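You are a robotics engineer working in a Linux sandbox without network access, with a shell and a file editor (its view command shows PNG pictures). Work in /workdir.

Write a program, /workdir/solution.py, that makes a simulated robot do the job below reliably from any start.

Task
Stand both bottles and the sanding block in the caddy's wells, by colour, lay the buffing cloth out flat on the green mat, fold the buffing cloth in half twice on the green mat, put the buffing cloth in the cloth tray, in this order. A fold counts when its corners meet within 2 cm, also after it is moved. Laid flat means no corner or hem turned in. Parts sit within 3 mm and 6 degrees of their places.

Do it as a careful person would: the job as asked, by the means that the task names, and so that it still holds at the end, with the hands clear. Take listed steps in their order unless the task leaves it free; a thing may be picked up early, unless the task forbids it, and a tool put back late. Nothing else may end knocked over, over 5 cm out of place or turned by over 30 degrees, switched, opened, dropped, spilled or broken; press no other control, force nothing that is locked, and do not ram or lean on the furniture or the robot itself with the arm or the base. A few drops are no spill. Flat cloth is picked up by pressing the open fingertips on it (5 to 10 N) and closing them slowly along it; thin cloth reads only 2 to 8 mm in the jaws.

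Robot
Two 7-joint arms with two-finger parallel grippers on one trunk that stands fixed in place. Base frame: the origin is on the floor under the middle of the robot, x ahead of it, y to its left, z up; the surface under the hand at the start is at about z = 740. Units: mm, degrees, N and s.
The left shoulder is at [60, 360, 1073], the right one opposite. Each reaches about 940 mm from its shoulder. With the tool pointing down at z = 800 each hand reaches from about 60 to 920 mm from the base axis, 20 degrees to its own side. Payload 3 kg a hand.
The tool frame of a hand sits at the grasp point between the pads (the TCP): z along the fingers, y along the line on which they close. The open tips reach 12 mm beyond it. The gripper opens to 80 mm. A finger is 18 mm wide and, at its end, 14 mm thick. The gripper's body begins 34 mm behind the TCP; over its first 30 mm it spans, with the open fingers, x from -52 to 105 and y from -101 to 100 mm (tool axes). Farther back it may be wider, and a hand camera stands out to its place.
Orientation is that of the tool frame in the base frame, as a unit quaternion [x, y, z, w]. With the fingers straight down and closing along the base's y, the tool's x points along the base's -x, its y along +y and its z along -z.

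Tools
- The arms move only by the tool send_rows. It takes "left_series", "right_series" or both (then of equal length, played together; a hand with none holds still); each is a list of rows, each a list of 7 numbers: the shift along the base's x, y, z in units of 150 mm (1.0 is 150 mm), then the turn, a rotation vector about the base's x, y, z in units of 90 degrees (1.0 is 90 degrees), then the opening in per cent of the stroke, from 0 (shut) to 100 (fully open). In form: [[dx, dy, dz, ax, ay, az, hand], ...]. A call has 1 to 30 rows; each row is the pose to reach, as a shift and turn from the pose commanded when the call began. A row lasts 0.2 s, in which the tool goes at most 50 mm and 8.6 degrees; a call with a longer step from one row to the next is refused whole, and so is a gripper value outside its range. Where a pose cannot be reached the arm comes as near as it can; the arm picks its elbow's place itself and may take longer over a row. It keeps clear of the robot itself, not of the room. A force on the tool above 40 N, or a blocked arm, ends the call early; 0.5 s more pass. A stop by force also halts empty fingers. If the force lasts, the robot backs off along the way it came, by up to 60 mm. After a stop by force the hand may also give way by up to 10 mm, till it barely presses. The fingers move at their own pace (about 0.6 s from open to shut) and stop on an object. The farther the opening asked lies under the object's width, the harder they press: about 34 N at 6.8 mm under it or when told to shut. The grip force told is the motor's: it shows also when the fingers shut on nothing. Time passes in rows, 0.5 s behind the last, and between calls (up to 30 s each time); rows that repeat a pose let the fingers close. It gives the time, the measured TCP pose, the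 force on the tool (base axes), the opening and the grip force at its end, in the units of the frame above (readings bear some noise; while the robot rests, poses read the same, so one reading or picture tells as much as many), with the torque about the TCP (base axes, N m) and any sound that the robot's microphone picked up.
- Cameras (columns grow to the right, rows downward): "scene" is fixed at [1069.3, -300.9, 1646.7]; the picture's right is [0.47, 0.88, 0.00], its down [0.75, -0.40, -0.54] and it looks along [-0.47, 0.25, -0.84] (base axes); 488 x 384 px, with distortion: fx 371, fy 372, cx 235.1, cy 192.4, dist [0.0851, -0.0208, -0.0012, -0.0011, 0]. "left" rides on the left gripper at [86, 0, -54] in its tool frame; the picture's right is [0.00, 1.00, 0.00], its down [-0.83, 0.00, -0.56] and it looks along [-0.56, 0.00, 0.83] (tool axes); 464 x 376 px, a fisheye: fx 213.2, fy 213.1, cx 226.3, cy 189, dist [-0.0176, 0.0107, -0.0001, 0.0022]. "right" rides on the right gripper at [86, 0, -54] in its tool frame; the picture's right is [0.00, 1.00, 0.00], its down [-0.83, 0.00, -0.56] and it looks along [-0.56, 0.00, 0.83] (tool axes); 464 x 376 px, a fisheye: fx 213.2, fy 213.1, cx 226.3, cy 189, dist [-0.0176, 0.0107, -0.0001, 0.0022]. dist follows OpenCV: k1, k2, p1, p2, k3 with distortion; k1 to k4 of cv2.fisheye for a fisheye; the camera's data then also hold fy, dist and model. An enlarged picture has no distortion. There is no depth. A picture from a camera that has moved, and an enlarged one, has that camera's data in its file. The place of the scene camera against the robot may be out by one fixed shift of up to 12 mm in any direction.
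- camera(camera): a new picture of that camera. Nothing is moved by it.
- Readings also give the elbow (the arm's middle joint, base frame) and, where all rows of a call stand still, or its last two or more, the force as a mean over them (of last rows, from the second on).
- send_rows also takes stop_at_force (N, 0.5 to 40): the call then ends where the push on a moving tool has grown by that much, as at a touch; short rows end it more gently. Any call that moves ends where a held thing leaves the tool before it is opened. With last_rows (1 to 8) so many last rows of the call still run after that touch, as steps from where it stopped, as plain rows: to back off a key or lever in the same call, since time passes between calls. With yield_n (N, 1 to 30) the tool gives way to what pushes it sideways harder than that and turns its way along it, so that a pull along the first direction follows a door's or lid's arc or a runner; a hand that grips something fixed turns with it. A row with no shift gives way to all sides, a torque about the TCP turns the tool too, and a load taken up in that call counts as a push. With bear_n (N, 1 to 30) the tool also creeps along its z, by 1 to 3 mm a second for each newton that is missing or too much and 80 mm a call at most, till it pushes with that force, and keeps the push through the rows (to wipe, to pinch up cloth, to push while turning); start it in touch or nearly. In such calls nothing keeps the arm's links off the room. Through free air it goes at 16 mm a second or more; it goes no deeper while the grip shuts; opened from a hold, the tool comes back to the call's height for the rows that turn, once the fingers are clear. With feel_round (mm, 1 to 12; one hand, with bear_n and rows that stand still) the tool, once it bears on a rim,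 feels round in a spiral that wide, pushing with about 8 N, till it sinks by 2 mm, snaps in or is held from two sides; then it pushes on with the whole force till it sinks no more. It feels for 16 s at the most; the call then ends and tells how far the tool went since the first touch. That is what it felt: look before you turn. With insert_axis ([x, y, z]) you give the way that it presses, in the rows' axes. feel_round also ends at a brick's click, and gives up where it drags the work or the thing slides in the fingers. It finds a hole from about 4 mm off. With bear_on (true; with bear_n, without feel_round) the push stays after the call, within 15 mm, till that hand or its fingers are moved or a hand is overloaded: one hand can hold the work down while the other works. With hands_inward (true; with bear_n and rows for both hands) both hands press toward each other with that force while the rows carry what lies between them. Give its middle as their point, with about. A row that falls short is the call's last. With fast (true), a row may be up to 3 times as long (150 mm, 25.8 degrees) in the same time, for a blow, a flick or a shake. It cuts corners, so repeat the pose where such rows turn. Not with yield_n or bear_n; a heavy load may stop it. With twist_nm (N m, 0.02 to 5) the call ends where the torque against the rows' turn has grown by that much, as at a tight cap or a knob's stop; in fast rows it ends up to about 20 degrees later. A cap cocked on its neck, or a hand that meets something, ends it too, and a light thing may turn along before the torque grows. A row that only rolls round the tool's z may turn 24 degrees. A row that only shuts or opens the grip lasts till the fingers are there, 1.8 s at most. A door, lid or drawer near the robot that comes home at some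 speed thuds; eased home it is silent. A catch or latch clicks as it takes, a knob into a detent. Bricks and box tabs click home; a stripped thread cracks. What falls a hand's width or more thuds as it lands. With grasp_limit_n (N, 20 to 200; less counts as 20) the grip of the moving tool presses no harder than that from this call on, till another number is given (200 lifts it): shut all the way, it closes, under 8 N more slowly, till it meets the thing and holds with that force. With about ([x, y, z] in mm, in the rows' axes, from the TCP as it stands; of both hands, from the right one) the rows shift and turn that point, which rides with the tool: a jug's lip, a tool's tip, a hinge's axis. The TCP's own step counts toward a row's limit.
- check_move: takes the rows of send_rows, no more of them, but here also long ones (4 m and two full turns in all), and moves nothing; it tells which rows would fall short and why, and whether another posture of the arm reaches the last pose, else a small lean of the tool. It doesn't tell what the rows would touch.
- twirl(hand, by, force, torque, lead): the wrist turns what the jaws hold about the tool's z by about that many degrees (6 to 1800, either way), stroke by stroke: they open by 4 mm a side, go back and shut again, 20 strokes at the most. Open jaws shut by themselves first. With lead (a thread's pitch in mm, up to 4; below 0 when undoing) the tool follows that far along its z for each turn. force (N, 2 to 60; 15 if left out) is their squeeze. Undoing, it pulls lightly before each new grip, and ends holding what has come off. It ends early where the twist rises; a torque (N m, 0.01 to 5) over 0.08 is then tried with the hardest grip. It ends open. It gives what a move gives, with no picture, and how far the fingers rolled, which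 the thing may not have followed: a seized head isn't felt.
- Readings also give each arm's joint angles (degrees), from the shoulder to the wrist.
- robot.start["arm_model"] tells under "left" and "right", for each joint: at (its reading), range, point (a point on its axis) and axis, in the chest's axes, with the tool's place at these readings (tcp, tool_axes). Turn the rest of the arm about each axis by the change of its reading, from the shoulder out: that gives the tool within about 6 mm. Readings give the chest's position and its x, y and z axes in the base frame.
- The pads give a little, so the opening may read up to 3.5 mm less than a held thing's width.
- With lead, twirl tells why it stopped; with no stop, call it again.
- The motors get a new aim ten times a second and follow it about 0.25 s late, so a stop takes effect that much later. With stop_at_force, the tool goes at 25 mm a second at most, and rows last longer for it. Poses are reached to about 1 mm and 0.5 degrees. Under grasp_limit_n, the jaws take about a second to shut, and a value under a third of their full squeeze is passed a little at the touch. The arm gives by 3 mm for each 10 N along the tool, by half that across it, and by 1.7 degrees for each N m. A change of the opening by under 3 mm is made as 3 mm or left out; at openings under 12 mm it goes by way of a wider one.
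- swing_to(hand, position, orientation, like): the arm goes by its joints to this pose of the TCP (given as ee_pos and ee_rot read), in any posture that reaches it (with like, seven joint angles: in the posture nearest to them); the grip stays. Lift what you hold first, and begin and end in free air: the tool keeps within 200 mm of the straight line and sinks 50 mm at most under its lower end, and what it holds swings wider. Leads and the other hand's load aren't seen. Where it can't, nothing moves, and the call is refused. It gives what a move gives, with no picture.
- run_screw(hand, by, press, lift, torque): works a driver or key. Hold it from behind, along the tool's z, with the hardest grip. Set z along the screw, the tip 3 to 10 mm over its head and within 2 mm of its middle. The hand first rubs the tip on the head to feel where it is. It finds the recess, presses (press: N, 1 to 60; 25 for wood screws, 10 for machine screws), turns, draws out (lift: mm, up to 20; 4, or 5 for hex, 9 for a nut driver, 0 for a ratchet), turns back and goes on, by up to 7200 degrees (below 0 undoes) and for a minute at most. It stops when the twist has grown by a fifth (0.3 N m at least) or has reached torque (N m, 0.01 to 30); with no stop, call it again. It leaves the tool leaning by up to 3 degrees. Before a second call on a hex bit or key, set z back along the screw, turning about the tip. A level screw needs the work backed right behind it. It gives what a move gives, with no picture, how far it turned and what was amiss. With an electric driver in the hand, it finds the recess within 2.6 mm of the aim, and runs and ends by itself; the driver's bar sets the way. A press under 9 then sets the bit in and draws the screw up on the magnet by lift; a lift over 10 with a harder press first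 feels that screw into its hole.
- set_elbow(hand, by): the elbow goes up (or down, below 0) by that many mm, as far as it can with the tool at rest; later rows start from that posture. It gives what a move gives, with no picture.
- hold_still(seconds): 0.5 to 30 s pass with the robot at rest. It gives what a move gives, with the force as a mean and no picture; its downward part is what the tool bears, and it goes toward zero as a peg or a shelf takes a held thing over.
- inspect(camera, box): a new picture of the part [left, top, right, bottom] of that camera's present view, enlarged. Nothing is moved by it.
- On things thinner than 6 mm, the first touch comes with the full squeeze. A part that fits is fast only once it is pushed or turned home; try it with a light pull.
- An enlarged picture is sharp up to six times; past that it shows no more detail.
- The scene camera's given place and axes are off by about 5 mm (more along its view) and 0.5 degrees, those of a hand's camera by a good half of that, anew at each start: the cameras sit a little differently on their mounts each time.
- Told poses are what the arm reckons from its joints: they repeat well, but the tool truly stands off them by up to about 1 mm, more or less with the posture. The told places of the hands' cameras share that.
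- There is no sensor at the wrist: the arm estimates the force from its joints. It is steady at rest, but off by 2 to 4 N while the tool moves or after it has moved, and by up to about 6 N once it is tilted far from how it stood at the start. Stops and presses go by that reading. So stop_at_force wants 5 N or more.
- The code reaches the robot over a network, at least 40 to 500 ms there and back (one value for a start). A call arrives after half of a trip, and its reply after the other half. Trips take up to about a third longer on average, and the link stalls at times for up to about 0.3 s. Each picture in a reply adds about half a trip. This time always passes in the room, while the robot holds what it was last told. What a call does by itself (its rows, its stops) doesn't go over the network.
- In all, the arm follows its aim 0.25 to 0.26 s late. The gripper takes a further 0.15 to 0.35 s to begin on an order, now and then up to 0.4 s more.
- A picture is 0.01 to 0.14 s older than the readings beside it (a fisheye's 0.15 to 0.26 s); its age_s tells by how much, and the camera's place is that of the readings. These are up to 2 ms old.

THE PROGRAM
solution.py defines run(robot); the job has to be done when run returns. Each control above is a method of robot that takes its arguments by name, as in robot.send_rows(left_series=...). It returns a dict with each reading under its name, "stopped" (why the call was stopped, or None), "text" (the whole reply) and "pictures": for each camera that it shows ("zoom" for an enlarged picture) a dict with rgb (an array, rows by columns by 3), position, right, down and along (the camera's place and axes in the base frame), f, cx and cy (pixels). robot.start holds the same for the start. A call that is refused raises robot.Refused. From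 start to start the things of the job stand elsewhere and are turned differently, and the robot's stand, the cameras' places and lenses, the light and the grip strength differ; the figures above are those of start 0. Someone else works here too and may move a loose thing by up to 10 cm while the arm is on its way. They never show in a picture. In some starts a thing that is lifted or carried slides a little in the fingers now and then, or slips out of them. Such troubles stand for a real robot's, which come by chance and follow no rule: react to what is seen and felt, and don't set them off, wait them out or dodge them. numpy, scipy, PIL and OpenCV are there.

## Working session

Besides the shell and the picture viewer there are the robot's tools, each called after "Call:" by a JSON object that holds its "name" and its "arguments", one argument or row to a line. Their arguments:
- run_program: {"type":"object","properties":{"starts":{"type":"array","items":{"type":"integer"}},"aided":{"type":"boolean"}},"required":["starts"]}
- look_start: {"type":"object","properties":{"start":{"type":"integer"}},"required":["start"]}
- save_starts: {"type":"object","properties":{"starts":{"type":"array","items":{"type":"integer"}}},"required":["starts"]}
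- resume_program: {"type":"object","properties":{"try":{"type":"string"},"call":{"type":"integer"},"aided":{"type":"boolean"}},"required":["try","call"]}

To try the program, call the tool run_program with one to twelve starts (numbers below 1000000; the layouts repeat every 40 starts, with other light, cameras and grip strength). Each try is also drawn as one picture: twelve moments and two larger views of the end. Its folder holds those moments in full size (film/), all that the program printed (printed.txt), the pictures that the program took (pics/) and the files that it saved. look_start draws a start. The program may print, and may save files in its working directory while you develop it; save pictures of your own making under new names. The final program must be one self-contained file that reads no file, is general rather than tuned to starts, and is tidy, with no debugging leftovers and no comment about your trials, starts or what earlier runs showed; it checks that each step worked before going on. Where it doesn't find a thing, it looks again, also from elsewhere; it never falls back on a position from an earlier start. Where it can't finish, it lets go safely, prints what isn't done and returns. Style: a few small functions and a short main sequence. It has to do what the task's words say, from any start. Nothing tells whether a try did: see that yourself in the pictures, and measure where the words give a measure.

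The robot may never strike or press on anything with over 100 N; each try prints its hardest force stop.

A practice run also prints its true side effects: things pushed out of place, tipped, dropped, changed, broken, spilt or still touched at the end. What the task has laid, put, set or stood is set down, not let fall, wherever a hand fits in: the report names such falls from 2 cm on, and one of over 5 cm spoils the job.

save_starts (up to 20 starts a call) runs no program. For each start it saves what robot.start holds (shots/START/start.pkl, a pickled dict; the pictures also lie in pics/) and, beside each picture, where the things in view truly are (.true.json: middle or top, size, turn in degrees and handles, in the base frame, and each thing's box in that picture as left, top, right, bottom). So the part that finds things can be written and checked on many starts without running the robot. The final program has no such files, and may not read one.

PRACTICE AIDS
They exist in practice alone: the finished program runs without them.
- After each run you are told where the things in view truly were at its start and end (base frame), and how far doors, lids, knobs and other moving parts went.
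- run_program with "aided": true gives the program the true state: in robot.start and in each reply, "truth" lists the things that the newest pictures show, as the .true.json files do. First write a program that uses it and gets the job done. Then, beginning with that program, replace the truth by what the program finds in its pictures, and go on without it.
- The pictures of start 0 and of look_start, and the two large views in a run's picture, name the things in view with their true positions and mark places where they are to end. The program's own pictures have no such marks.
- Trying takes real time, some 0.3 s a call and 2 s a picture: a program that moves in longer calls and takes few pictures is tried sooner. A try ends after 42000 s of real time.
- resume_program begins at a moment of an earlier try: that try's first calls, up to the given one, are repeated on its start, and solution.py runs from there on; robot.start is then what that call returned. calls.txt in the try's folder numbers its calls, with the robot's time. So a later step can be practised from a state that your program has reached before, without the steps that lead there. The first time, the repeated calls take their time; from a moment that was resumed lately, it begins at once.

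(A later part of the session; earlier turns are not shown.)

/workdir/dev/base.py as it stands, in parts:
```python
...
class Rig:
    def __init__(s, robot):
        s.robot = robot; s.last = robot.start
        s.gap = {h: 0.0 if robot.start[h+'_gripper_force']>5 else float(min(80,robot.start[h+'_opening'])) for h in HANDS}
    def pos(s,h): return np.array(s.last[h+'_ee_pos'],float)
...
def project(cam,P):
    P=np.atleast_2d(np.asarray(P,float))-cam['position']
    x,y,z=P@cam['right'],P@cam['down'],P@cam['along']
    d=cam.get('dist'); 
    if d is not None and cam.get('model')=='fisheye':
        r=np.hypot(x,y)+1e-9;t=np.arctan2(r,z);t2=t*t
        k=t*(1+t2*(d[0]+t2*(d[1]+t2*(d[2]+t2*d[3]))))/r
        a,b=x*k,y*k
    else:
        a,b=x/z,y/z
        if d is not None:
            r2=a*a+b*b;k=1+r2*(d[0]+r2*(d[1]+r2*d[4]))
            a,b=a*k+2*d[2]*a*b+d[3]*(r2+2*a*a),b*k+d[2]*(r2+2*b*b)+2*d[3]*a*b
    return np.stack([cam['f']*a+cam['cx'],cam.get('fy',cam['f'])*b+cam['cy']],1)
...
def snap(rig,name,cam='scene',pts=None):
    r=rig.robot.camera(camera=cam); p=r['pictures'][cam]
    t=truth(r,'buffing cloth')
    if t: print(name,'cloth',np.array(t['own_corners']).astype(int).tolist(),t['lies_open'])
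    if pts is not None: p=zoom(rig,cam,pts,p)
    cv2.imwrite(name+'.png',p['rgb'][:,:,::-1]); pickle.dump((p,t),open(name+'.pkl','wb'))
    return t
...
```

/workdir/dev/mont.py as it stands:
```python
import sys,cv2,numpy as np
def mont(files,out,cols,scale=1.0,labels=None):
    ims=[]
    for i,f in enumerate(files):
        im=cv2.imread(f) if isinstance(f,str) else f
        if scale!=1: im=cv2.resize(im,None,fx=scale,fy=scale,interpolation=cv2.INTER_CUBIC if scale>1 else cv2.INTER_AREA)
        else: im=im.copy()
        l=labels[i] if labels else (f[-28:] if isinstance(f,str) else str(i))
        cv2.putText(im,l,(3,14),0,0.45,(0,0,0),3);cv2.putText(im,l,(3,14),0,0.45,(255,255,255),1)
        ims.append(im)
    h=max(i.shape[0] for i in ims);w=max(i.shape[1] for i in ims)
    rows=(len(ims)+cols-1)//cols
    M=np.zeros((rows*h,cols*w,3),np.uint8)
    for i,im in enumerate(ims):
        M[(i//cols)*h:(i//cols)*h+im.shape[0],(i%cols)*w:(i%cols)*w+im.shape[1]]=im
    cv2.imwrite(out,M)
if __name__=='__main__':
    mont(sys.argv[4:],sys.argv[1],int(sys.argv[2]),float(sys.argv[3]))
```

```bash
cd /workdir; mkdir -p src; cat > src/a_core.py <<'E'
import cv2
import numpy as np
from scipy import ndimage, optimize
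from scipy.spatial.transform import Rotation as Rot

HANDS = ('left', 'right')
SIDE = {'left': 1, 'right': -1}
OTHER = {'left': 'right', 'right': 'left'}
SHOULDER = {h: np.array([60.0, 360.0 * SIDE[h], 1073.0]) for h in HANDS}
ARM_SPAN = 703.0        # shoulder to wrist, a little short of the stretched arm
TIP = 12.0              # fingertips beyond the TCP
BENCH = 740.0
MAT = 742.0
CLEAR = 1190.0          # TCP height above everything on the bench
LENS = np.array([86.0, 0.0, -54.0])     # hand camera in the tool frame


class Failed(Exception):
    """A step could not be done."""


# ---------------------------------------------------------------- geometry

def norm(v):
    return float(np.linalg.norm(v))


def unit(v):
    return np.asarray(v, float) / (norm(v) + 1e-9)


def wrap(angle, period=360):
    return (angle + period / 2) % period - period / 2


def heading(v):
    return float(np.degrees(np.arctan2(v[1], v[0])))


def way(angle):
    return np.array([np.cos(np.radians(angle)), np.sin(np.radians(angle))])


def left_of(v):
    return np.array([-v[1], v[0]])


def pose(xy, z, yaw=0.0, lean=(0, 0), gap=80.0):
    """A hand's pose: place, turn about the vertical, the way the fingers lean (degrees), opening."""
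    return np.array([xy[0], xy[1], z, yaw, lean[0], lean[1], gap], float)


def changed(q, xy=None, z=None, yaw=None, lean=None, gap=None):
    q = q.copy()
    for where, value in ((slice(0, 2), xy), (2, z), (3, yaw), (slice(4, 6), lean), (6, gap)):
        if value is not None:
            q[where] = value
    return q


def tool_rot(q):
    return (Rot.from_rotvec([q[5], -q[4], 0], degrees=True) * Rot.from_euler('z', q[3], degrees=True)
            * Rot.from_quat([0, 1, 0, 0]))


def finger_way(q):
    tilt = np.radians(np.hypot(q[4], q[5]))
    return np.array([*unit(q[4:6]) * np.sin(tilt), -np.cos(tilt)])


def outward(hand, xy):
    return unit(np.asarray(xy[:2]) - SHOULDER[hand][:2])


def stretch(hand, q):
    """Distance from the shoulder to the wrist that a pose needs."""
    axis = finger_way(q)
    v = q[:3] - 207 * axis - SHOULDER[hand]
    along = v @ axis
    return float(np.hypot(along, norm(v - along * axis) - 88))


def leaned_out(hand, q, span=ARM_SPAN):
    """The pose with the fingers leaning outward as far as the arm's length calls for."""
    best = q
    for extra in range(1, 60):
        if stretch(hand, best) <= span:
            break
        trial = changed(q, lean=q[4:6] + extra * outward(hand, q))
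        if stretch(hand, trial) > stretch(hand, best):
            break
        best = trial
    return best


def easy_yaw(hand, xy):
    """The yaw at which the last joint is in the middle of its range."""
    return heading(outward(hand, xy)) - 45 * SIDE[hand]


def yaw_for(hand, xy, yaw, period=360):
    return easy_yaw(hand, xy) + wrap(yaw - easy_yaw(hand, xy), period)


# ---------------------------------------------------------------- the arms

class Rig:
    """Moves the hands through absolute poses and keeps the newest readings."""

    def __init__(self, robot):
        self.robot = robot
        self.read = robot.start
        self.aim = {h: self.measured(h, min(self.opening(h), 80.0)) for h in HANDS}

    def pos(self, hand):
        return np.array(self.read[hand + '_ee_pos'], float)

    def rot(self, hand):
        return Rot.from_quat(self.read[hand + '_ee_rot'])

    def opening(self, hand):
        return float(self.read[hand + '_opening'])

    def measured(self, hand, gap):
        p, axis = self.pos(hand), self.rot(hand).apply([0, 0, 1])
        q = pose(p, p[2], 0, unit(axis[:2]) * np.degrees(np.arccos(np.clip(-axis[2], -1, 1))), gap)
        roll = (tool_rot(q).inv() * self.rot(hand)).as_rotvec(degrees=True)[2]
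        return changed(q, yaw=yaw_for(hand, p, -roll))

    def trace(self, ways, step):
        """Poses, one a row, along straight lines through each hand's waypoints."""
        now = {h: self.measured(h, self.aim[h][6]) for h in ways}
        rows = {h: [] for h in ways}
        for i in range(max(len(w) for w in ways.values())):
            goal = {h: w[min(i, len(w) - 1)] for h, w in ways.items()}
            part = np.linspace(0, 1, 41)
            fine = {h: np.array([leaned_out(h, now[h] + (goal[h] - now[h]) * t) if t else now[h] for t in part])
                    for h in ways}
            cost = np.full(40, 1e-4)
            for path in fine.values():
                d = np.diff(path, axis=0)
                turn = np.hypot(d[:, 3], np.hypot(d[:, 4], d[:, 5])) + 0.3 * np.hypot(d[:, 4], d[:, 5])
                cost = np.maximum(cost, np.maximum(np.linalg.norm(d[:, :3], axis=1) / step, turn / 7.8))
            run = np.r_[0, np.cumsum(cost)]
            marks = np.linspace(0, run[-1], int(np.ceil(run[-1])) + 1)[1:]
            for h, path in fine.items():
                rows[h] += list(np.array([np.interp(marks, run, column) for column in path.T]).T)
                now[h] = path[-1]
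        return rows

    def move(self, ways, step=45.0, hold=0, **options):
        """ways: {hand: [pose, ...]}. Returns why the move was stopped, or None."""
        rows = {h: r + [r[-1]] * hold for h, r in self.trace(ways, step).items()}
        base = {h: (self.pos(h), self.rot(h)) for h in ways}
        for first in range(0, len(next(iter(rows.values()))), 30):
            series = {}
            for h in ways:
                part, (p, r) = rows[h][first:first + 30], base[h]
                series[h + '_series'] = [
                    [*((q[:3] - p) / 150).tolist(), *((tool_rot(q) * r.inv()).as_rotvec(degrees=True) / 90).tolist(),
                     float(np.clip(q[6] / 0.8, 0, 100))] for q in part]
                base[h] = (part[-1][:3], tool_rot(part[-1]))
            self.read = self.robot.send_rows(**series, **options)
            if self.read['stopped']:
                break
        for h in ways:
            self.aim[h] = ways[h][-1].copy()
        return self.read['stopped']

    def go(self, hand, step=45.0, hold=0, options=None, **change):
        return self.move({hand: [changed(self.aim[hand], **change)]}, step, hold, **(options or {}))

    def grip(self, hands, gaps, **options):
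        """Takes the fingers through these openings, a row each, with the hands at rest."""
        rows = [[0, 0, 0, 0, 0, 0, float(g / 0.8)] for g in gaps]
        self.read = self.robot.send_rows(**{h + '_series': rows for h in hands}, **options)
        for h in hands:
            self.aim[h][6] = gaps[-1]
        return self.read['stopped']


def parked(hand):
    xy = (430, 330 * SIDE[hand])
    return pose(xy, CLEAR, -60 * SIDE[hand])


def park(rig, hands=HANDS):
    rig.move({h: [changed(rig.aim[h], z=max(rig.aim[h][2], 950)), parked(h)] for h in hands})


# ---------------------------------------------------------------- cameras

def project(cam, points):
    d = np.atleast_2d(np.asarray(points, float)) - cam['position']
    x, y, z = d @ cam['right'], d @ cam['down'], d @ cam['along']
    k = cam.get('dist')
    if k is not None and cam.get('model') == 'fisheye':
        r = np.hypot(x, y) + 1e-9
        t = np.arctan2(r, z)
        scale = t * np.polyval([k[3], k[2], k[1], k[0], 1], t * t) / r
        a, b = x * scale, y * scale
    else:
        a, b = x / np.maximum(z, 1), y / np.maximum(z, 1)
        if k is not None:
            r2 = np.minimum(a * a + b * b, 2.0)
            scale = np.polyval([k[4], k[1], k[0], 1], r2)
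            a, b = (a * scale + 2 * k[2] * a * b + k[3] * (r2 + 2 * a * a),
                    b * scale + k[2] * (r2 + 2 * b * b) + 2 * k[3] * a * b)
    return np.stack([cam['f'] * a + cam['cx'], cam.get('fy', cam['f']) * b + cam['cy']], 1)


def box_points(xy, half, low, high):
    return [[xy[0] + a * half, xy[1] + b * half, z] for a in (-1, 1) for b in (-1, 1) for z in (low, high)]


def hsv(rgb):
    """Hue in degrees, saturation and value from 0 to 1."""
    return cv2.split(cv2.cvtColor(rgb.astype(np.float32) / 255, cv2.COLOR_RGB2HSV))


class Plan:
    """A picture laid onto a level plane: a square map round a point."""

    def __init__(self, cam, centre, half, z, grain=1.0):
        self.cam, self.grain, self.origin = cam, grain, np.asarray(centre[:2], float) - half
        steps = np.arange(0, 2 * half, grain)
        self.x, self.y = np.meshgrid(self.origin[0] + steps, self.origin[1] + steps)
        self.points = np.stack([self.x.ravel(), self.y.ravel(), np.full(self.x.size, z)], 1)
        uv = project(cam, self.points).astype(np.float32).reshape(*self.x.shape, 2)
        height, width = cam['rgb'].shape[:2]
        self.seen = (uv[..., 0] >= 0) & (uv[..., 0] <= width - 1) & (uv[..., 1] >= 0) & (uv[..., 1] <= height - 1)
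        self.rgb = cv2.remap(cam['rgb'], uv, None, cv2.INTER_LINEAR)

    def place(self, pixels):
        return self.origin + np.asarray(pixels, float).reshape(-1, 2) * self.grain

    def sample(self, image, xy):
        return ndimage.map_coordinates(image, ((np.atleast_2d(xy) - self.origin) / self.grain).T[::-1],
                                       order=1, mode='nearest')
E
cat > src/b_clothsee.py <<'E'


# ---------------------------------------------------------------- seeing the cloth

def cloth_mask(plan):
    """The largest orange patch of a map."""
    hue, sat, val = hsv(cv2.GaussianBlur(plan.rgb, (0, 0), 0.7))
    core = (hue > 8) & (hue < 40) & (sat - 0.015 * (hue - 30) > 0.62) & (val > 0.08) & plan.seen
    core = ndimage.binary_opening(core, iterations=2)
    labels, count = ndimage.label(core)
    if not count:
        return core
    core = labels == 1 + np.argmax(np.bincount(labels.ravel())[1:])
    green = (hue > 75) & (hue < 190)
    near_mat = ndimage.uniform_filter(green.astype(np.float32), 25) > 0.1
    wood = (hue > 27) & (hue < 60) & (sat < 0.5) & (val > 0.5)
    near_wood = ndimage.binary_dilation(ndimage.binary_opening(wood, iterations=3), iterations=3)
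    rim = ((hue < 70) | (hue > 340)) & near_mat & ~near_wood & (val > 0.15)
    rim |= (hue > 8) & (hue < 40) & (sat - 0.015 * (hue - 30) > 0.54)
    return ndimage.binary_fill_holes(ndimage.binary_dilation(core, iterations=8, mask=rim & plan.seen))


def outline_of(plan, mask):
    """The mask's border, anticlockwise, a point every millimetre."""
    found = cv2.findContours(mask.astype(np.uint8), cv2.RETR_EXTERNAL, cv2.CHAIN_APPROX_NONE)[0]
    points = ndimage.gaussian_filter1d(plan.place(max(found, key=len)), 1.5, axis=0, mode='wrap')
    if cv2.contourArea(points.astype(np.float32), True) < 0:
        points = points[::-1]
    points = np.vstack([points, points[:1]])
    run = np.r_[0, np.cumsum(np.linalg.norm(np.diff(points, axis=0), axis=1))]
    return np.stack([np.interp(np.arange(0, run[-1]), run, c) for c in points.T], 1)


def fit_line(points):
    middle = points.mean(0)
    direction = np.linalg.svd(points - middle, full_matrices=False)[2][0]
    return middle, direction * np.sign(direction @ (points[-1] - points[0]))


def straight_run(points, slack=3.5):
    """How many of the points, from the first on, lie along one line."""
    count = 25
    while count + 5 < len(points):
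        middle, direction = fit_line(points[6:count + 5])
        if np.abs((points[6:count + 5] - middle) @ left_of(direction)).max() > slack + count / 100:
            break
        count += 5
    return count


class Corner:
    """A convex point of the outline, with the two edges that leave it."""

    def __init__(self, view, index):
        ring = np.roll(view.outline, -index, axis=0)
        self.tip, self.index = ring[0], index
        self.sides = (ring, np.roll(ring[::-1], 1, axis=0))
        self.lengths = [straight_run(side[:340]) for side in self.sides]
        self.ways = [fit_line(side[6:min(n, 70)])[1] for side, n in zip(self.sides, self.lengths)]
        self.angle = (heading(self.ways[1]) - heading(self.ways[0])) % 360
        self.inward = unit(self.ways[0] + self.ways[1])
        self.light = [np.roll(view.light, -index)[::sign][8:max(n - 15, 25)].mean()
                      for sign, n in zip((1, -1), self.lengths)]


class ClothView:
    """The cloth as seen from above."""

    def __init__(self, plan):
        self.plan, self.mask = plan, cloth_mask(plan)
        self.area = self.mask.sum() * plan.grain ** 2
        if self.area < 3000:
            raise Failed('the cloth is not in view')
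        self.centre = np.array([plan.x[self.mask].mean(), plan.y[self.mask].mean()])
        self.outline = outline_of(plan, self.mask)
        ahead, behind = (np.roll(self.outline, n, axis=0) - self.outline for n in (-14, 14))
        chord = ahead - behind
        self.normal = chord[:, ::-1] * [1, -1] / np.linalg.norm(chord, axis=1, keepdims=True)
        value = cv2.GaussianBlur(plan.rgb.max(2).astype(np.float32), (0, 0), 1.5)
        near, far = (plan.sample(value, self.outline + d * self.normal) for d in (6, 22))
        self.light = np.clip(near / np.maximum(far, 1), 0, 1.02)
        angle = np.degrees(np.arctan2(behind[:, 1], behind[:, 0]) - np.arctan2(ahead[:, 1], ahead[:, 0])) % 360
        sharp = (angle == ndimage.minimum_filter1d(angle, 25, mode='wrap')) & (angle < 145)
        self.corners = [Corner(self, i) for i in np.flatnonzero(sharp)]
E
cat > dev/vt.py <<'E'
import sys,pickle,glob;sys.path.insert(0,'dev')
from mont import mont
exec(open('src/a_core.py').read()); exec(open('src/b_clothsee.py').read())
def draw(v,t=None):
    im=v.plan.rgb[:,:,::-1].copy(); P=lambda p:tuple(((np.array(p[:2])-v.plan.origin)/v.plan.grain).round().astype(int).tolist())
    for p,l in zip(v.outline[::2],v.light[::2]): cv2.circle(im,P(p),0,(255,255,255) if l>0.93 else (255,0,0) if l>0.85 else (0,0,0),2)
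    if t:
        for k in t['own_corners']: cv2.circle(im,P(k),5,(255,0,255),2)
    for c in v.corners:
        if 60<c.angle<120:
            for w,n in zip(c.ways,c.lengths): cv2.line(im,P(c.tip),P(c.tip+w*n),(0,0,255),1)
            s=f"{c.angle:.0f} {c.lengths[0]},{c.lengths[1]} {c.light[0]*100:.0f},{c.light[1]*100:.0f}"
            o=P(c.tip-c.inward*14); o=(min(max(o[0]-60,0),im.shape[1]-150),o[1]+4)
            cv2.putText(im,s,o,0,0.45,(0,0,0),3);cv2.putText(im,s,o,0,0.45,(0,255,255),1)
    return im
if __name__=='__main__':
    ims=[];L=[]
    for f in sys.argv[1:]:
        cam,t=pickle.load(open(f,'rb'))
        v=ClothView(Plan(cam,t['centre'],230,743)); ims.append(draw(v,t)); L.append(f[5:-4]+f' {v.area/900:.0f}%')
    mont(ims,'dev/m1.png',4,1,L)
E
python3 dev/vt.py runs/005_start{0,2,10}/{b_laid,l0,l1,l2}.pkl
```

```text
(no output)
```

View /workdir/dev/m1.png

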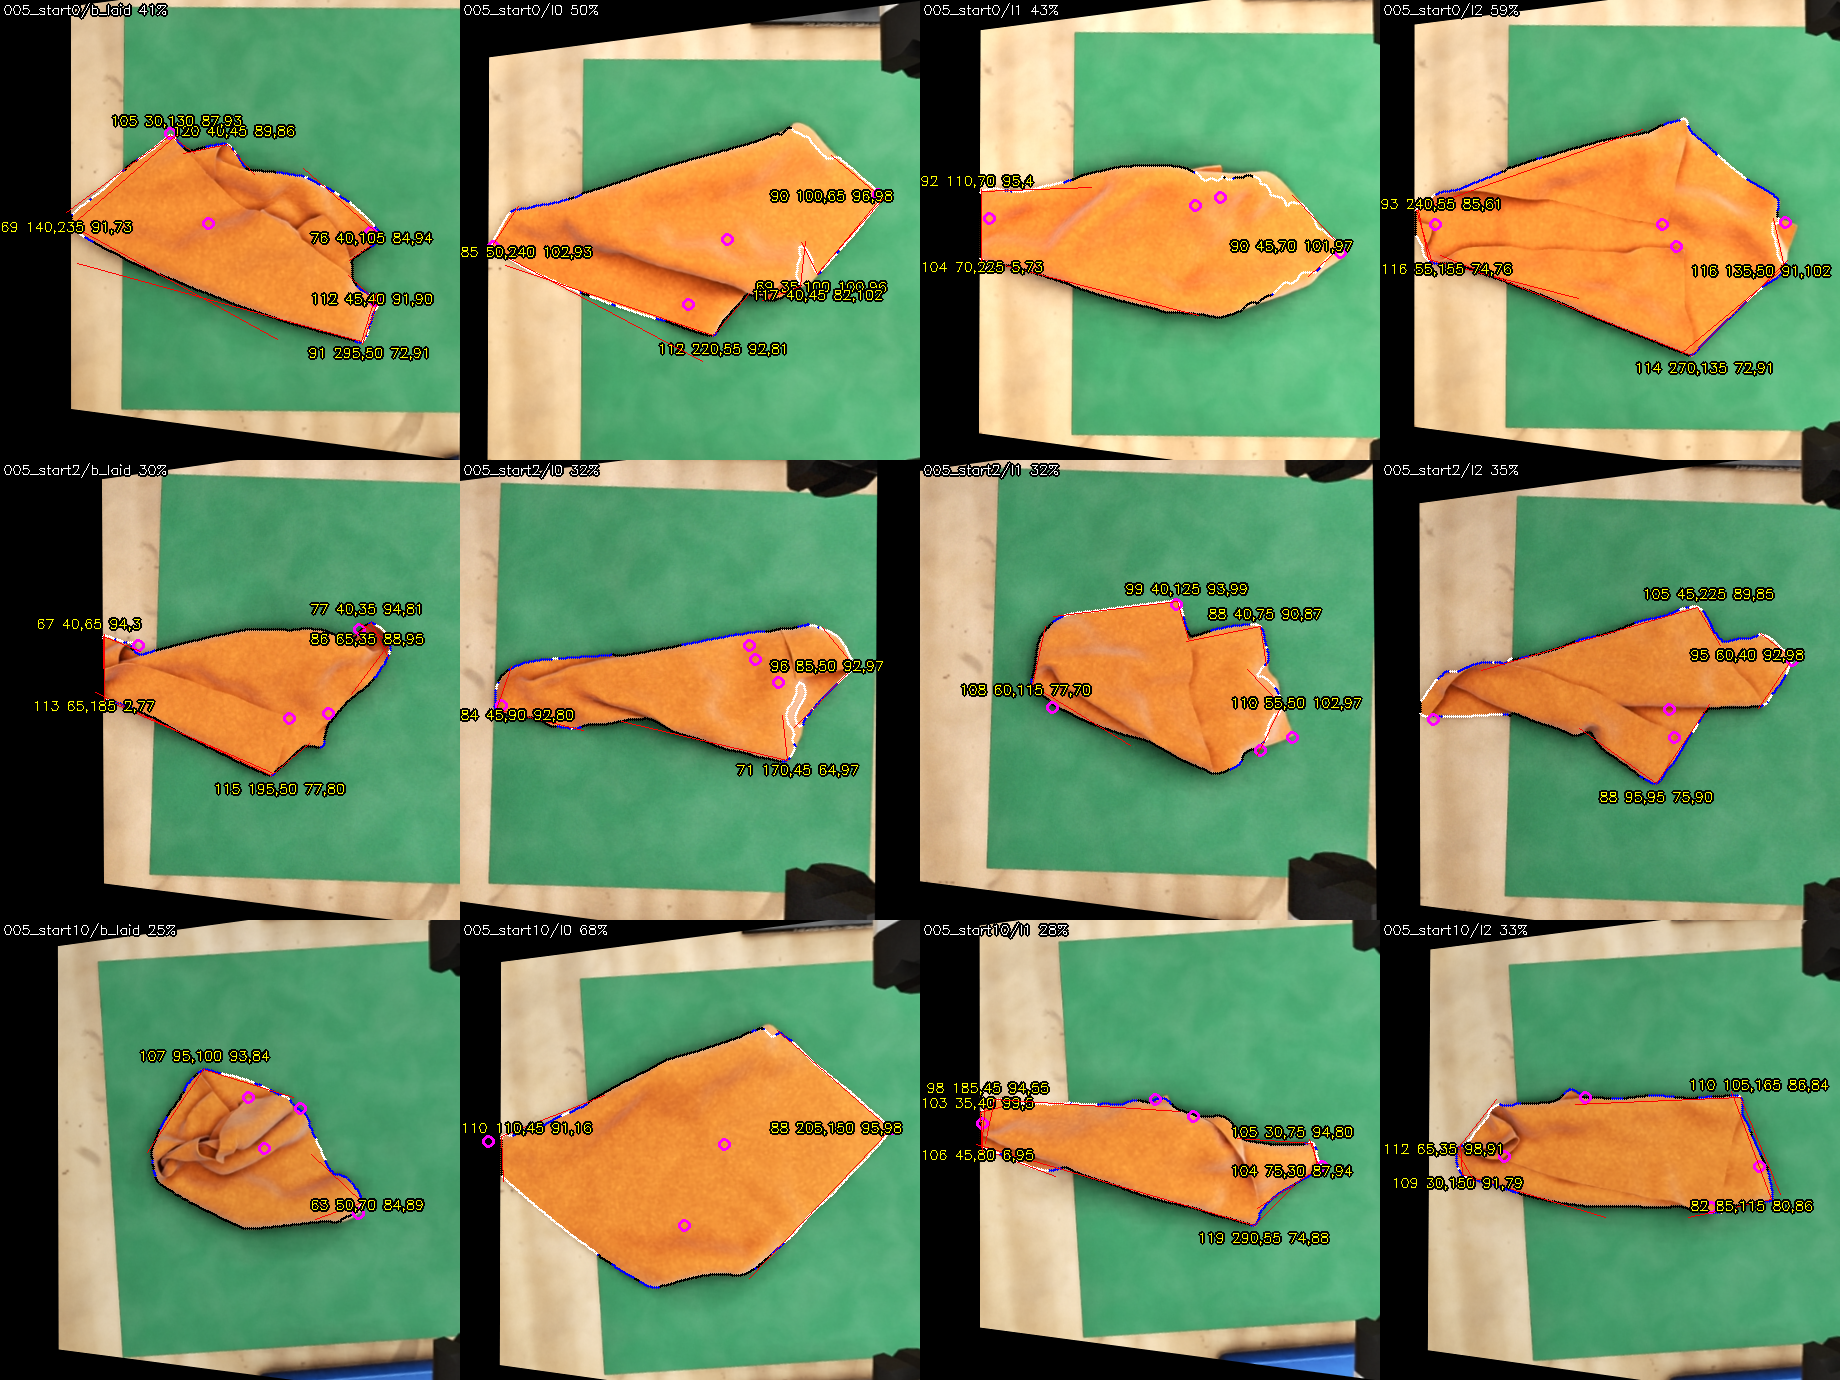

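```bash
cd /workdir; python3 - <<'E'
s=open('src/b_clothsee.py').read()
a=s.index('def cloth_mask'); b=s.index('def outline_of')
s=s[:a]+'''def cloth_mask(plan, mat):
    """The largest orange patch of a map; on the mat, all that is not green belongs to it."""
    hue, sat, val = hsv(cv2.GaussianBlur(plan.rgb, (0, 0), 0.7))
    orange = np.where((hue > 8) & (hue < 40) & (val > 0.08) & plan.seen, sat - 0.015 * (hue - 30), 0)
    labels, count = ndimage.label(ndimage.binary_opening(orange > 0.62, iterations=2))
    if not count:
        return labels > 0
    core = labels == 1 + np.argmax(np.bincount(labels.ravel())[1:])
    inset = mat.inset(plan.points[:, :2]).reshape(hue.shape)
    green = ndimage.binary_opening((hue > 90) & (hue < 190) & (sat > 0.25) & (inset > -12))
    on_mat = np.zeros(hue.shape, np.uint8)
    if green.any():
        cv2.fillConvexPoly(on_mat, cv2.convexHull(cv2.findNonZero(green.astype(np.uint8))), 1)
    on_mat = ndimage.binary_erosion(on_mat, iterations=2) | (inset > 10)
    pale = on_mat & ((hue < 70) | (hue > 340)) & (val > 0.12) & (sat > 0.12) & plan.seen
    return ndimage.binary_fill_holes(ndimage.binary_dilation(core, iterations=40, mask=pale | (orange > 0.56)))


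'''+s[b:]
s=s.replace("def __init__(self, plan):\n        self.plan, self.mask = plan, cloth_mask(plan)","def __init__(self, plan, mat):\n        self.plan, self.mask = plan, cloth_mask(plan, mat)")
s=s.replace('''# ---------------------------------------------------------------- seeing the cloth
''','''# ---------------------------------------------------------------- seeing the cloth

class Rect:
    """A rectangle on the bench; its axis u points away from the robot, v to the left."""

    def __init__(self, centre, angle, size):
        quarter = round(angle / 90)
        self.centre, self.angle = np.asarray(centre[:2], float), angle - 90 * quarter
        self.size = np.array(size[::-1] if quarter % 2 else size, float)
        self.axes = np.array([way(self.angle), way(self.angle + 90)])

    def at(self, u, v):
        return self.centre + np.array([u, v]) @ self.axes

    def local(self, xy):
        return (np.asarray(xy) - self.centre) @ self.axes.T

    def inset(self, xy):
        """How far inside the border points lie."""
        return (self.size / 2 - np.abs(self.local(xy))).min(-1)

''')
s+='''

def view_pose(hand, target, distance, yaw, lean=(0, 0), gap=80.0):
    """A pose that has the target in the part of the hand camera's picture that the fingers leave free."""
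    q = pose((0, 0), 0, yaw, lean, gap)
    sight = np.array([-np.sin(np.radians(18)), 0, np.cos(np.radians(18))])
    q[:3] = np.asarray(target) - tool_rot(q).apply(LENS + distance * sight)
    return q


def enlarged(rig, camera, points):
    """An enlarged picture of the part of a camera's view that holds these points."""
    cam = dict(rig.robot.start['pictures'][camera])
    if camera in HANDS:
        start = rig.robot.start
        turn = rig.rot(camera) * Rot.from_quat(start[camera + '_ee_rot']).inv()
        cam['position'] = rig.pos(camera) + turn.apply(cam['position'] - np.array(start[camera + '_ee_pos']))
        cam.update({axis: turn.apply(np.array(cam[axis])) for axis in ('right', 'down', 'along')})
    size = np.array(cam['rgb'].shape[1::-1])
    uv = project(cam, points)
    low, high = np.clip(uv.min(0), 0, size - 24), np.clip(uv.max(0) + 1, 24, size)
    box = [int(v) for v in (*low, *np.maximum(high, low + 24))]
    return rig.robot.inspect(camera=camera, box=box)['pictures']['zoom']


def nearer_hand(xy):
    return 'left' if xy[1] > 0 else 'right'


def look_down(rig, xy, half, hand=None):
    """An enlarged picture of the bench round a point, taken from straight above."""
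    hand = hand or nearer_hand(xy)
    out = outward(hand, xy)
    q = view_pose(hand, [*xy, MAT], max(1.8 * half, 300), heading(out) - 180 * SIDE[hand], 18 * out)
    ways = {hand: [changed(rig.aim[hand], z=max(rig.aim[hand][2], 950)), q]}
    if norm(rig.aim[OTHER[hand]][:3] - parked(OTHER[hand])[:3]) > 1:
        park(rig, [OTHER[hand]])
    rig.move(ways, hold=1)
    return enlarged(rig, hand, box_points(xy, half, MAT, MAT))


def see_cloth(rig, mat, xy=None, half=235):
    xy = mat.centre if xy is None else xy
    return ClothView(Plan(look_down(rig, xy, half), xy, half + 40, MAT + 1), mat)
'''
open('src/b_clothsee.py','w').write(s)
E
cat > src/c_spread.py <<'E'


# ---------------------------------------------------------------- spreading the cloth

CLOTH = 300.0           # side of the square cloth
PINCH_GAP = 50.0
BITE = 19.0             # from a hem to the middle of a pinch
END = 16.0              # from a corner to the middle of a pinch, along the hem


def holds(rig, hand):
    return rig.opening(hand) > 0.8


def pinch(rig, spots):
    """Presses the open fingertips on the cloth and closes them along it. spots: {hand: pose}."""
    rig.move({h: [changed(q, z=max(rig.aim[h][2], 950)), changed(q, z=MAT + 90)] for h, q in spots.items()})
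    rig.move({h: [changed(q, z=MAT + TIP + 5)] for h, q in spots.items()}, step=25)
    for h in spots:
        rig.grip([h], [PINCH_GAP] * 3, bear_n=7)
    if rig.grip(spots, np.linspace(PINCH_GAP, 0, 9)[1:]):
        rig.grip(spots, [0, 0])
    for h in spots:
        rig.aim[h] = rig.measured(h, 0)
    log('pinch', [(h, rig.opening(h), rig.pos(h).round()) for h in spots])
    return all(holds(rig, h) for h in spots)


def let_go(rig, hands, gap=24):
    rig.grip(hands, [gap / 2, gap, gap])
    ways = {}
    for h in hands:
        q = rig.aim[h].copy()
        q[:3] -= 40 * finger_way(q)
        ways[h] = [q, changed(q, z=q[2] + 60)]
    rig.move(ways, step=25)


def trail_by_tip(rig, mat, tip, inward):
    """Lifts the cloth by one point and draws it over the mat, so that its far corner trails behind."""
    xy = tip + BITE * inward
    side = 1 if mat.local((500, 0))[1] < 0 else -1
    hand = 'left' if side > 0 else 'right'
    yaw = yaw_for(hand, xy, heading(inward) + 90, 180)
    if not pinch(rig, {hand: pose(xy, MAT, yaw, gap=PINCH_GAP)}):
        return let_go(rig, [hand])
    start, end = mat.at(-165, -side * 175), mat.at(125, side * 130)
    lead = unit(end - start)
    top = MAT + 440
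    yaw = yaw_for(hand, start, yaw + heading(lead) - heading(-inward))
    lifted = changed(rig.aim[hand], xy=xy + 60 * inward, z=MAT + 260)
    rig.move({hand: [lifted, pose(start, top, yaw, gap=0)]}, hold=5)
    dbg(rig, 'hang')
    rig.move({hand: [pose(start, top - 45, yaw, gap=0), pose(start + 70 * lead, top - 85, yaw, gap=0),
                     pose(end, MAT + 35, yaw, gap=0)]}, step=30)
    let_go(rig, [hand])


def pair_poses(middle, z, angle, width, lean=(0, 0), gap=0.0):
    """Both hands on one line, cameras outward; hands that are close lean apart."""
    apart = np.clip((230 - width) / 5, 0, 27)
    return {h: pose(middle + SIDE[h] * width / 2 * way(angle), z, angle - 90 - 90 * SIDE[h],
                    np.asarray(lean) - SIDE[h] * apart * way(angle), gap) for h in HANDS}


def carry_pair(rig, stations, **how):
    """Takes both hands through stations of (middle, z, angle, width, lean)."""
    poses = [pair_poses(*s) for s in stations]
    return rig.move({h: [p[h] for p in poses] for h in HANDS}, **how)


def lift_hem(rig, a, b, inward, width):
    """Pinches a hem at two points and lifts the cloth clear. Returns the side that lay down."""
    angle = 90 + wrap(heading(a - b) - 90, 180)
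    middle = (a + b) / 2 + BITE * inward
    if not pinch(rig, pair_poses(middle, MAT, angle, norm(a - b), gap=PINCH_GAP)):
        return None
    carry_pair(rig, [(middle + 30 * inward, MAT + 150, angle, norm(a - b)),
                     (middle + 60 * inward, MAT + CLOTH + 40, angle, width)], step=35)
    return middle + 60 * inward, angle


def swing_pair(rig, held, goal, angle, width):
    z = MAT + CLOTH + 40
    carry_pair(rig, [(held[0] + (goal - held[0]) * t, z, held[1] + (angle - held[1]) * t, width)
                     for t in np.linspace(0, 1, 2 + int(abs(angle - held[1]) / 8))[1:]], hold=5)


def trail_by_hem(rig, mat, corner, k, width):
    """Lays the cloth by a corner and a point of its hem; the corner's other hem comes to lie straight."""
    along = corner.ways[k]
    inward = left_of(along) * (1 if k == 0 else -1)
    a = corner.tip + END * along
    held = lift_hem(rig, a, a + width * along, inward, width)
    if held is None:
        return let_go(rig, HANDS)
    corner_side = -np.sign(along @ way(held[1]))
    side = 1 if mat.local((500, 0))[1] < 0 else -1
    angle = mat.angle + 90 + 40 * side
    lead = left_of(way(angle)) * np.sign(-inward @ left_of(way(held[1])))
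    centre = mat.at(-20, 0) + corner_side * 20 * way(angle)
    start, end = centre - 180 * lead, centre + 150 * lead
    swing_pair(rig, held, start, angle, width)
    dbg(rig, 'hang2')
    carry_pair(rig, [(start, MAT + CLOTH - 10, angle, width), (start + 60 * lead, MAT + CLOTH - 45, angle, width),
                     (end, MAT + 30, angle, width)], step=30)
    let_go(rig, HANDS)


def lay_flat(rig, mat, first, second):
    """Lays the cloth out on the mat by two neighbouring corners."""
    along = unit(second.tip - first.tip)
    inward = left_of(along) * np.sign(left_of(along) @ (first.inward + second.inward))
    width = CLOTH - 2 * END - 4
    held = lift_hem(rig, first.tip + END * along, second.tip - END * along, inward, width)
    if held is None:
        return let_go(rig, HANDS)
    angle, lead = mat.angle + 90, -mat.axes[0]
    start, end = mat.at(165, 0), mat.at(-150, 0)
    swing_pair(rig, held, start, angle, width)
    dbg(rig, 'hang3')
    carry_pair(rig, [(start, MAT + CLOTH - 10, angle, width), (start + 50 * lead, MAT + CLOTH - 45, angle, width),
                     (end, MAT + 24, angle, width, -20 * lead)], step=30)
    let_go(rig, HANDS)


def true_corners(view):
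    return [c for c in view.corners if 72 < c.angle < 108 and min(c.light) > 0.9 and min(c.lengths) >= 35]


def whole_hems(view):
    corners = true_corners(view)
    return [(a, b) for a in corners for b in corners
            if 0.9 * CLOTH < norm(b.tip - a.tip) < 1.04 * CLOTH
            and a.ways[0] @ unit(b.tip - a.tip) > 0.9 and b.ways[1] @ unit(a.tip - b.tip) > 0.9]


def is_flat(view):
    return view.area > 0.96 * CLOTH ** 2 and len(whole_hems(view)) == 4


def spread_cloth(rig, mat):
    for _ in range(8):
        view = see_cloth(rig, mat)
        dbg(rig, 'top', view)
        if is_flat(view):
            return view
        hems = whole_hems(view)
        short = [(c, k) for c in true_corners(view) for k in (0, 1) if c.lengths[k] >= 105 and c.light[k] > 0.93]
        if hems:
            log('lay_flat')
            lay_flat(rig, mat, *max(hems, key=lambda e: abs(unit(e[0].tip - e[1].tip)[1]) - e[0].tip[0] / 500))
        elif short:
            c, k = max(short, key=lambda e: e[0].lengths[e[1]] + 100 * abs(e[0].ways[e[1]][1]) - e[0].tip[0] / 5)
            log('by hem', c.lengths[k])
            trail_by_hem(rig, mat, c, k, min(c.lengths[k] - END - 16, 200))
        else:
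            c = max(view.corners, key=lambda c: norm(c.tip - view.centre) - abs(c.angle - 85)
                    + 300 * np.mean(c.light) - c.tip[0] / 4)
            log('by tip', c.tip.round())
            trail_by_tip(rig, mat, c.tip, c.inward)
    raise Failed('the cloth does not lie flat')
E
cat > dev/dbg.py <<'E'


import pickle, time
_n = [0]
_T0 = time.time()
def log(*a):
    with open('log.txt', 'a') as f: print(*a, file=f)
def truth(r, name, key=None):
    for t in r.get('truth', []):
        if t['name'] == name and (key is None or key in t): return t
def dbg(rig, name, view=None):
    _n[0] += 1; n = f'd{_n[0]:02d}_{name}'
    if view is None:
        c = np.mean([rig.pos(h) for h in HANDS if rig.aim[h][6] < 1] or [np.array([650, 0, 800])], 0)
        r = rig.robot.inspect(camera='scene', box=_box(rig, box_points(c, 170, 742, c[2] + 30)))
        cv2.imwrite(n + '.png', r['pictures']['zoom']['rgb'][:, :, ::-1]); t = truth(r, 'buffing cloth')
    else:
        t = rig.__dict__.get('truth_cloth')
        pickle.dump((view.plan.cam, t, view.plan.origin + view.plan.x.shape[0] * view.plan.grain / 2, rig.__dict__.get('mat_dbg')), open(n + '.pkl', 'wb'))
    log(n, 't', rig.read['t'], 'call', rig.robot.calls, [rig.opening(h) for h in HANDS], t and np.array(t['own_corners']).astype(int).tolist(), t and t['lies_open'])
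def _box(rig, pts):
    uv = project(rig.robot.start['pictures']['scene'], pts)
    return [int(v) for v in (*np.clip(uv.min(0), 0, [450, 350]), *np.clip(uv.max(0), 30, [488, 384]))]
class Spy:
    """counts calls, logs stops, keeps the truth"""
    def __init__(s, robot):
        s._r = robot; s.start = robot.start; s.Refused = robot.Refused; s.calls = 0; s.rig = None
        if 'scene' not in s.start.get('pictures', {}) or 'left' not in s.start['pictures'] or 'right' not in s.start['pictures']:
            s.start = dict(s.start); s.start['pictures'] = {}
            for c in ('scene', 'left', 'right'):
                r = robot.camera(camera=c); s.start['pictures'][c] = r['pictures'][c]; s.calls += 1
                s.start['truth'] = s.start.get('truth', []) + r.get('truth', [])
            if 'left_ee_pos' not in s.start:
                r = robot.hold_still(seconds=0.5); s.calls += 1
                s.start.update({k: v for k, v in r.items() if k not in ('pictures', 'truth')})
    def __getattr__(s, name):
        f = getattr(s._r, name)
        def g(**kw):
            r = f(**kw); s.calls += 1
            if r.get('stopped'): log('  STOP call', s.calls, r['stopped'][:110])
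            if name == 'send_rows':
                extra = [l for l in r['text'].split('\n') if not l.startswith(('t:', 'left_', 'right_', 'chest', 'left joints', 'right joints', 'stopped'))]
                if extra: log('  call', s.calls, ' | '.join(extra)[:260])
            if s.rig is not None and truth(r, 'buffing cloth'): s.rig.truth_cloth = truth(r, 'buffing cloth')
            s.last = r
            return r
        return g
E
cat > dev/e5.py <<'E'


def run(robot):
    robot=Spy(robot); rig=Rig(robot); robot.rig=rig
    m=truth(robot.start,'green mat'); mat=Rect(m['top'],m['yaw'],m['size']); rig.mat_dbg=(mat.centre,mat.angle,mat.size)
    rig.move({h:[changed(rig.aim[h],z=CLEAR),parked(h)] for h in HANDS})
    try: spread_cloth(rig,mat); print('FLAT',_n[0])
    except Failed as e: print(e)
    print('real',round(time.time()-_T0))
E
python3 - <<'E'
s=open('/workdir/dev/vt.py').read()
a=s.index("if __name__")
s=s[:a]+'''if __name__=='__main__':
    import os
    ims=[];L=[]; sc=float(os.environ.get('SC',0.6)); cols=int(os.environ.get('COLS',6))
    fs=[]
    for f in sys.argv[1:]:
        fs+=sorted(glob.glob(f+'/d[0-9]*'+os.environ.get('PAT','*'))) if os.path.isdir(f) else [f]
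    for f in fs:
        if f.endswith('png'):
            im=cv2.imread(f); ims.append(cv2.resize(im,None,fx=480/max(im.shape),fy=480/max(im.shape))); L.append(f[14:-4]); continue
        cam,t,c,m=pickle.load(open(f,'rb'))[:4]
        v=ClothView(Plan(cam,c,240,743),Rect(*m)); ims.append(draw(v,t)); L.append(f[14:-4]+f' {v.area/900:.0f}%')
    mont(ims,'dev/m1.png',cols,sc,L)
'''
open('/workdir/dev/vt.py','w').write(s)
E
cat src/a_core.py src/b_clothsee.py src/c_spread.py dev/dbg.py dev/e5.py > solution.py
```

```text
(no output)
```

Call:
{"name": "run_program", "arguments": {
  "starts": [0,1,2,3],
  "aided": true
}}

```text
start 0: the program ran to its end; ended at 310 s after 105 calls; force stops 0; side effects: none; picture: runs/006_start0/film.png
truly, at the start (base frame, mm): polish bottle middle [852.0, -316.0, 790.0], turned -155.0 degrees; sealant bottle middle [525.0, -319.0, 786.0], turned 58.0 degrees; sanding block middle [676.0, -437.0, 763.0], turned -91.0 degrees; buffing cloth middle [568.0, 45.0, 763.0], its own corners [[608.0, -19.0, 743.0], [663.0, 52.0, 767.0], [519.0, 28.0, 743.0], [504.0, -41.0, 753.0]], 22% lying open; green mat top [609.0, -15.0, 742.0], turned 90.0 degrees; cloth tray top [691.0, 353.0, 744.0], turned 73.0 degrees; polishing caddy middle [680.0, -285.0, 754.0], turned -180.0 degrees; red plug middle [583.0, -530.0, 746.0], turned 90.0 degrees; right lamp cluster middle [485.0, -601.0, 804.0], turned 90.0 degrees; red plug middle [583.0, -580.0, 746.0], turned 90.0 degrees; red test lead middle [702.0, -555.0, 742.0]; cloth tray middle [691.0, 353.0, 752.0], turned 73.0 degrees; blue plug middle [583.0, -630.0, 746.0], turned 90.0 degrees; blue plug middle [583.0, -680.0, 746.0], turned 90.0 degrees
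truly, at the end (base frame, mm): polish bottle middle [852.0, -316.0, 790.0], turned -155.0 degrees; sealant bottle middle [525.0, -319.0, 786.0], turned 58.0 degrees; sanding block middle [676.0, -437.0, 763.0], turned -91.0 degrees; buffing cloth middle [434.0, 79.0, 763.0], its own corners [[357.0, 46.0, 746.0], [459.0, 53.0, 749.0], [486.0, 14.0, 754.0], [471.0, 73.0, 743.0]], 19% lying open; green mat top [609.0, -15.0, 742.0], turned 90.0 degrees; cloth tray top [691.0, 353.0, 744.0], turned 73.0 degrees; cloth tray middle [691.0, 353.0, 752.0], turned 73.0 degrees
the cloth does not lie flat
real 509

start 1: the program ran to its end; ended at 309 s after 103 calls; force stops 0; side effects: none; picture: runs/006_start1/film.png
truly, at the start (base frame, mm): polish bottle middle [469.0, 362.0, 790.0], turned 165.0 degrees; sealant bottle middle [713.0, 391.0, 786.0], turned 54.0 degrees; sanding block middle [623.0, 385.0, 763.0], turned 14.0 degrees; buffing cloth middle [671.0, 64.0, 763.0], its own corners [[608.0, 93.0, 746.0], [598.0, 2.0, 760.0], [724.0, 95.0, 743.0], [688.0, 166.0, 743.0]], 23% lying open; green mat top [676.0, 40.0, 742.0], turned -90.0 degrees; cloth tray top [654.0, -304.0, 744.0], turned -99.0 degrees; blue test lead middle [590.0, 681.0, 742.0]; cloth tray middle [654.0, -304.0, 752.0], turned -99.0 degrees; red test lead middle [590.0, 581.0, 742.0]
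truly, at the end (base frame, mm): polish bottle middle [469.0, 362.0, 790.0], turned 165.0 degrees; sealant bottle middle [713.0, 391.0, 786.0], turned 54.0 degrees; sanding block middle [623.0, 385.0, 763.0], turned 14.0 degrees; buffing cloth middle [638.0, 28.0, 746.0], its own corners [[519.0, 46.0, 754.0], [592.0, -162.0, 746.0], [835.0, -17.0, 757.0], [705.0, 193.0, 751.0]], 86% lying open; green mat top [676.0, 40.0, 742.0], turned -90.0 degrees; cloth tray top [871.0, 252.0, 746.0], turned 46.0 degrees; polishing caddy middle [608.0, 310.0, 754.0], turned 0.0 degrees
the cloth does not lie flat
real 539

start 2: the program ran to its end; ended at 329 s after 101 calls; force stops 0; side effects: none; picture: runs/006_start2/film.png
truly, at the start (base frame, mm): polish bottle middle [721.0, -370.0, 790.0], turned 135.0 degrees; sealant bottle middle [567.0, -362.0, 786.0], turned -12.0 degrees; sanding block middle [612.0, -292.0, 763.0], turned 175.0 degrees; buffing cloth middle [644.0, 59.0, 766.0], its own corners [[698.0, 51.0, 743.0], [709.0, 137.0, 757.0], [622.0, 4.0, 762.0], [640.0, -50.0, 743.0]], 21% lying open; green mat top [634.0, 75.0, 742.0], turned 92.0 degrees; cloth tray top [601.0, 428.0, 744.0], turned 91.0 degrees; right lamp cluster middle [525.0, -514.0, 804.0], turned 92.0 degrees; red plug middle [621.0, -441.0, 746.0], turned 92.0 degrees; cloth tray middle [601.0, 428.0, 752.0], turned 91.0 degrees; polishing caddy middle [711.0, -193.0, 754.0], turned -178.0 degrees; red plug middle [622.0, -491.0, 746.0], turned 92.0 degrees; blue plug middle [623.0, -541.0, 746.0], turned 92.0 degrees; red test lead middle [740.0, -463.0, 742.0]
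truly, at the end (base frame, mm): polish bottle middle [721.0, -370.0, 790.0], turned 135.0 degrees; sealant bottle middle [567.0, -362.0, 786.0], turned -12.0 degrees; sanding block middle [612.0, -292.0, 763.0], turned 175.0 degrees; buffing cloth middle [591.0, 42.0, 754.0], its own corners [[699.0, 203.0, 743.0], [589.0, 52.0, 743.0], [542.0, -124.0, 762.0], [547.0, 67.0, 743.0]], 36% lying open; green mat top [634.0, 75.0, 742.0], turned 92.0 degrees; cloth tray top [601.0, 428.0, 744.0], turned 91.0 degrees; cloth tray middle [601.0, 428.0, 752.0], turned 91.0 degrees; polishing caddy middle [711.0, -193.0, 754.0], turned -178.0 degrees; right lamp cluster middle [525.0, -514.0, 804.0], turned 92.0 degrees
the cloth does not lie flat
real 585

start 3: the program ran to its end; ended at 299 s after 100 calls; force stops 1, the hardest at 59 N; side effects: none; picture: runs/006_start3/film.png
truly, at the start (base frame, mm): polish bottle middle [803.0, -377.0, 790.0], turned 156.0 degrees; sealant bottle middle [525.0, -371.0, 786.0], turned -92.0 degrees; sanding block middle [627.0, -382.0, 763.0], turned -106.0 degrees; buffing cloth middle [662.0, -13.0, 762.0], its own corners [[716.0, -37.0, 743.0], [752.0, 25.0, 758.0], [599.0, -42.0, 743.0], [603.0, -103.0, 747.0]], 23% lying open; green mat top [650.0, -18.0, 742.0], turned 93.0 degrees; cloth tray top [747.0, 351.0, 744.0], turned 92.0 degrees; wiring chart middle [407.0, -824.0, 930.0], turned 93.0 degrees; right lamp cluster middle [559.0, -609.0, 804.0], turned 93.0 degrees; breakout box middle [562.0, -815.0, 786.0], turned 93.0 degrees; cloth tray middle [747.0, 351.0, 752.0], turned 92.0 degrees
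truly, at the end (base frame, mm): polish bottle middle [803.0, -377.0, 790.0], turned 156.0 degrees; sealant bottle middle [525.0, -371.0, 786.0], turned -92.0 degrees; sanding block middle [627.0, -382.0, 763.0], turned -106.0 degrees; buffing cloth middle [615.0, -16.0, 745.0], its own corners [[481.0, -168.0, 755.0], [478.0, 108.0, 748.0], [743.0, 137.0, 756.0], [765.0, -139.0, 743.0]], 93% lying open; green mat top [650.0, -18.0, 742.0], turned 93.0 degrees; cloth tray top [747.0, 351.0, 744.0], turned 92.0 degrees; polishing caddy middle [736.0, -283.0, 754.0], turned -177.0 degrees; cloth tray middle [747.0, 351.0, 752.0], turned 92.0 degrees; red plug middle [653.0, -534.0, 746.0], turned 93.0 degrees
the cloth does not lie flat
real 492
```

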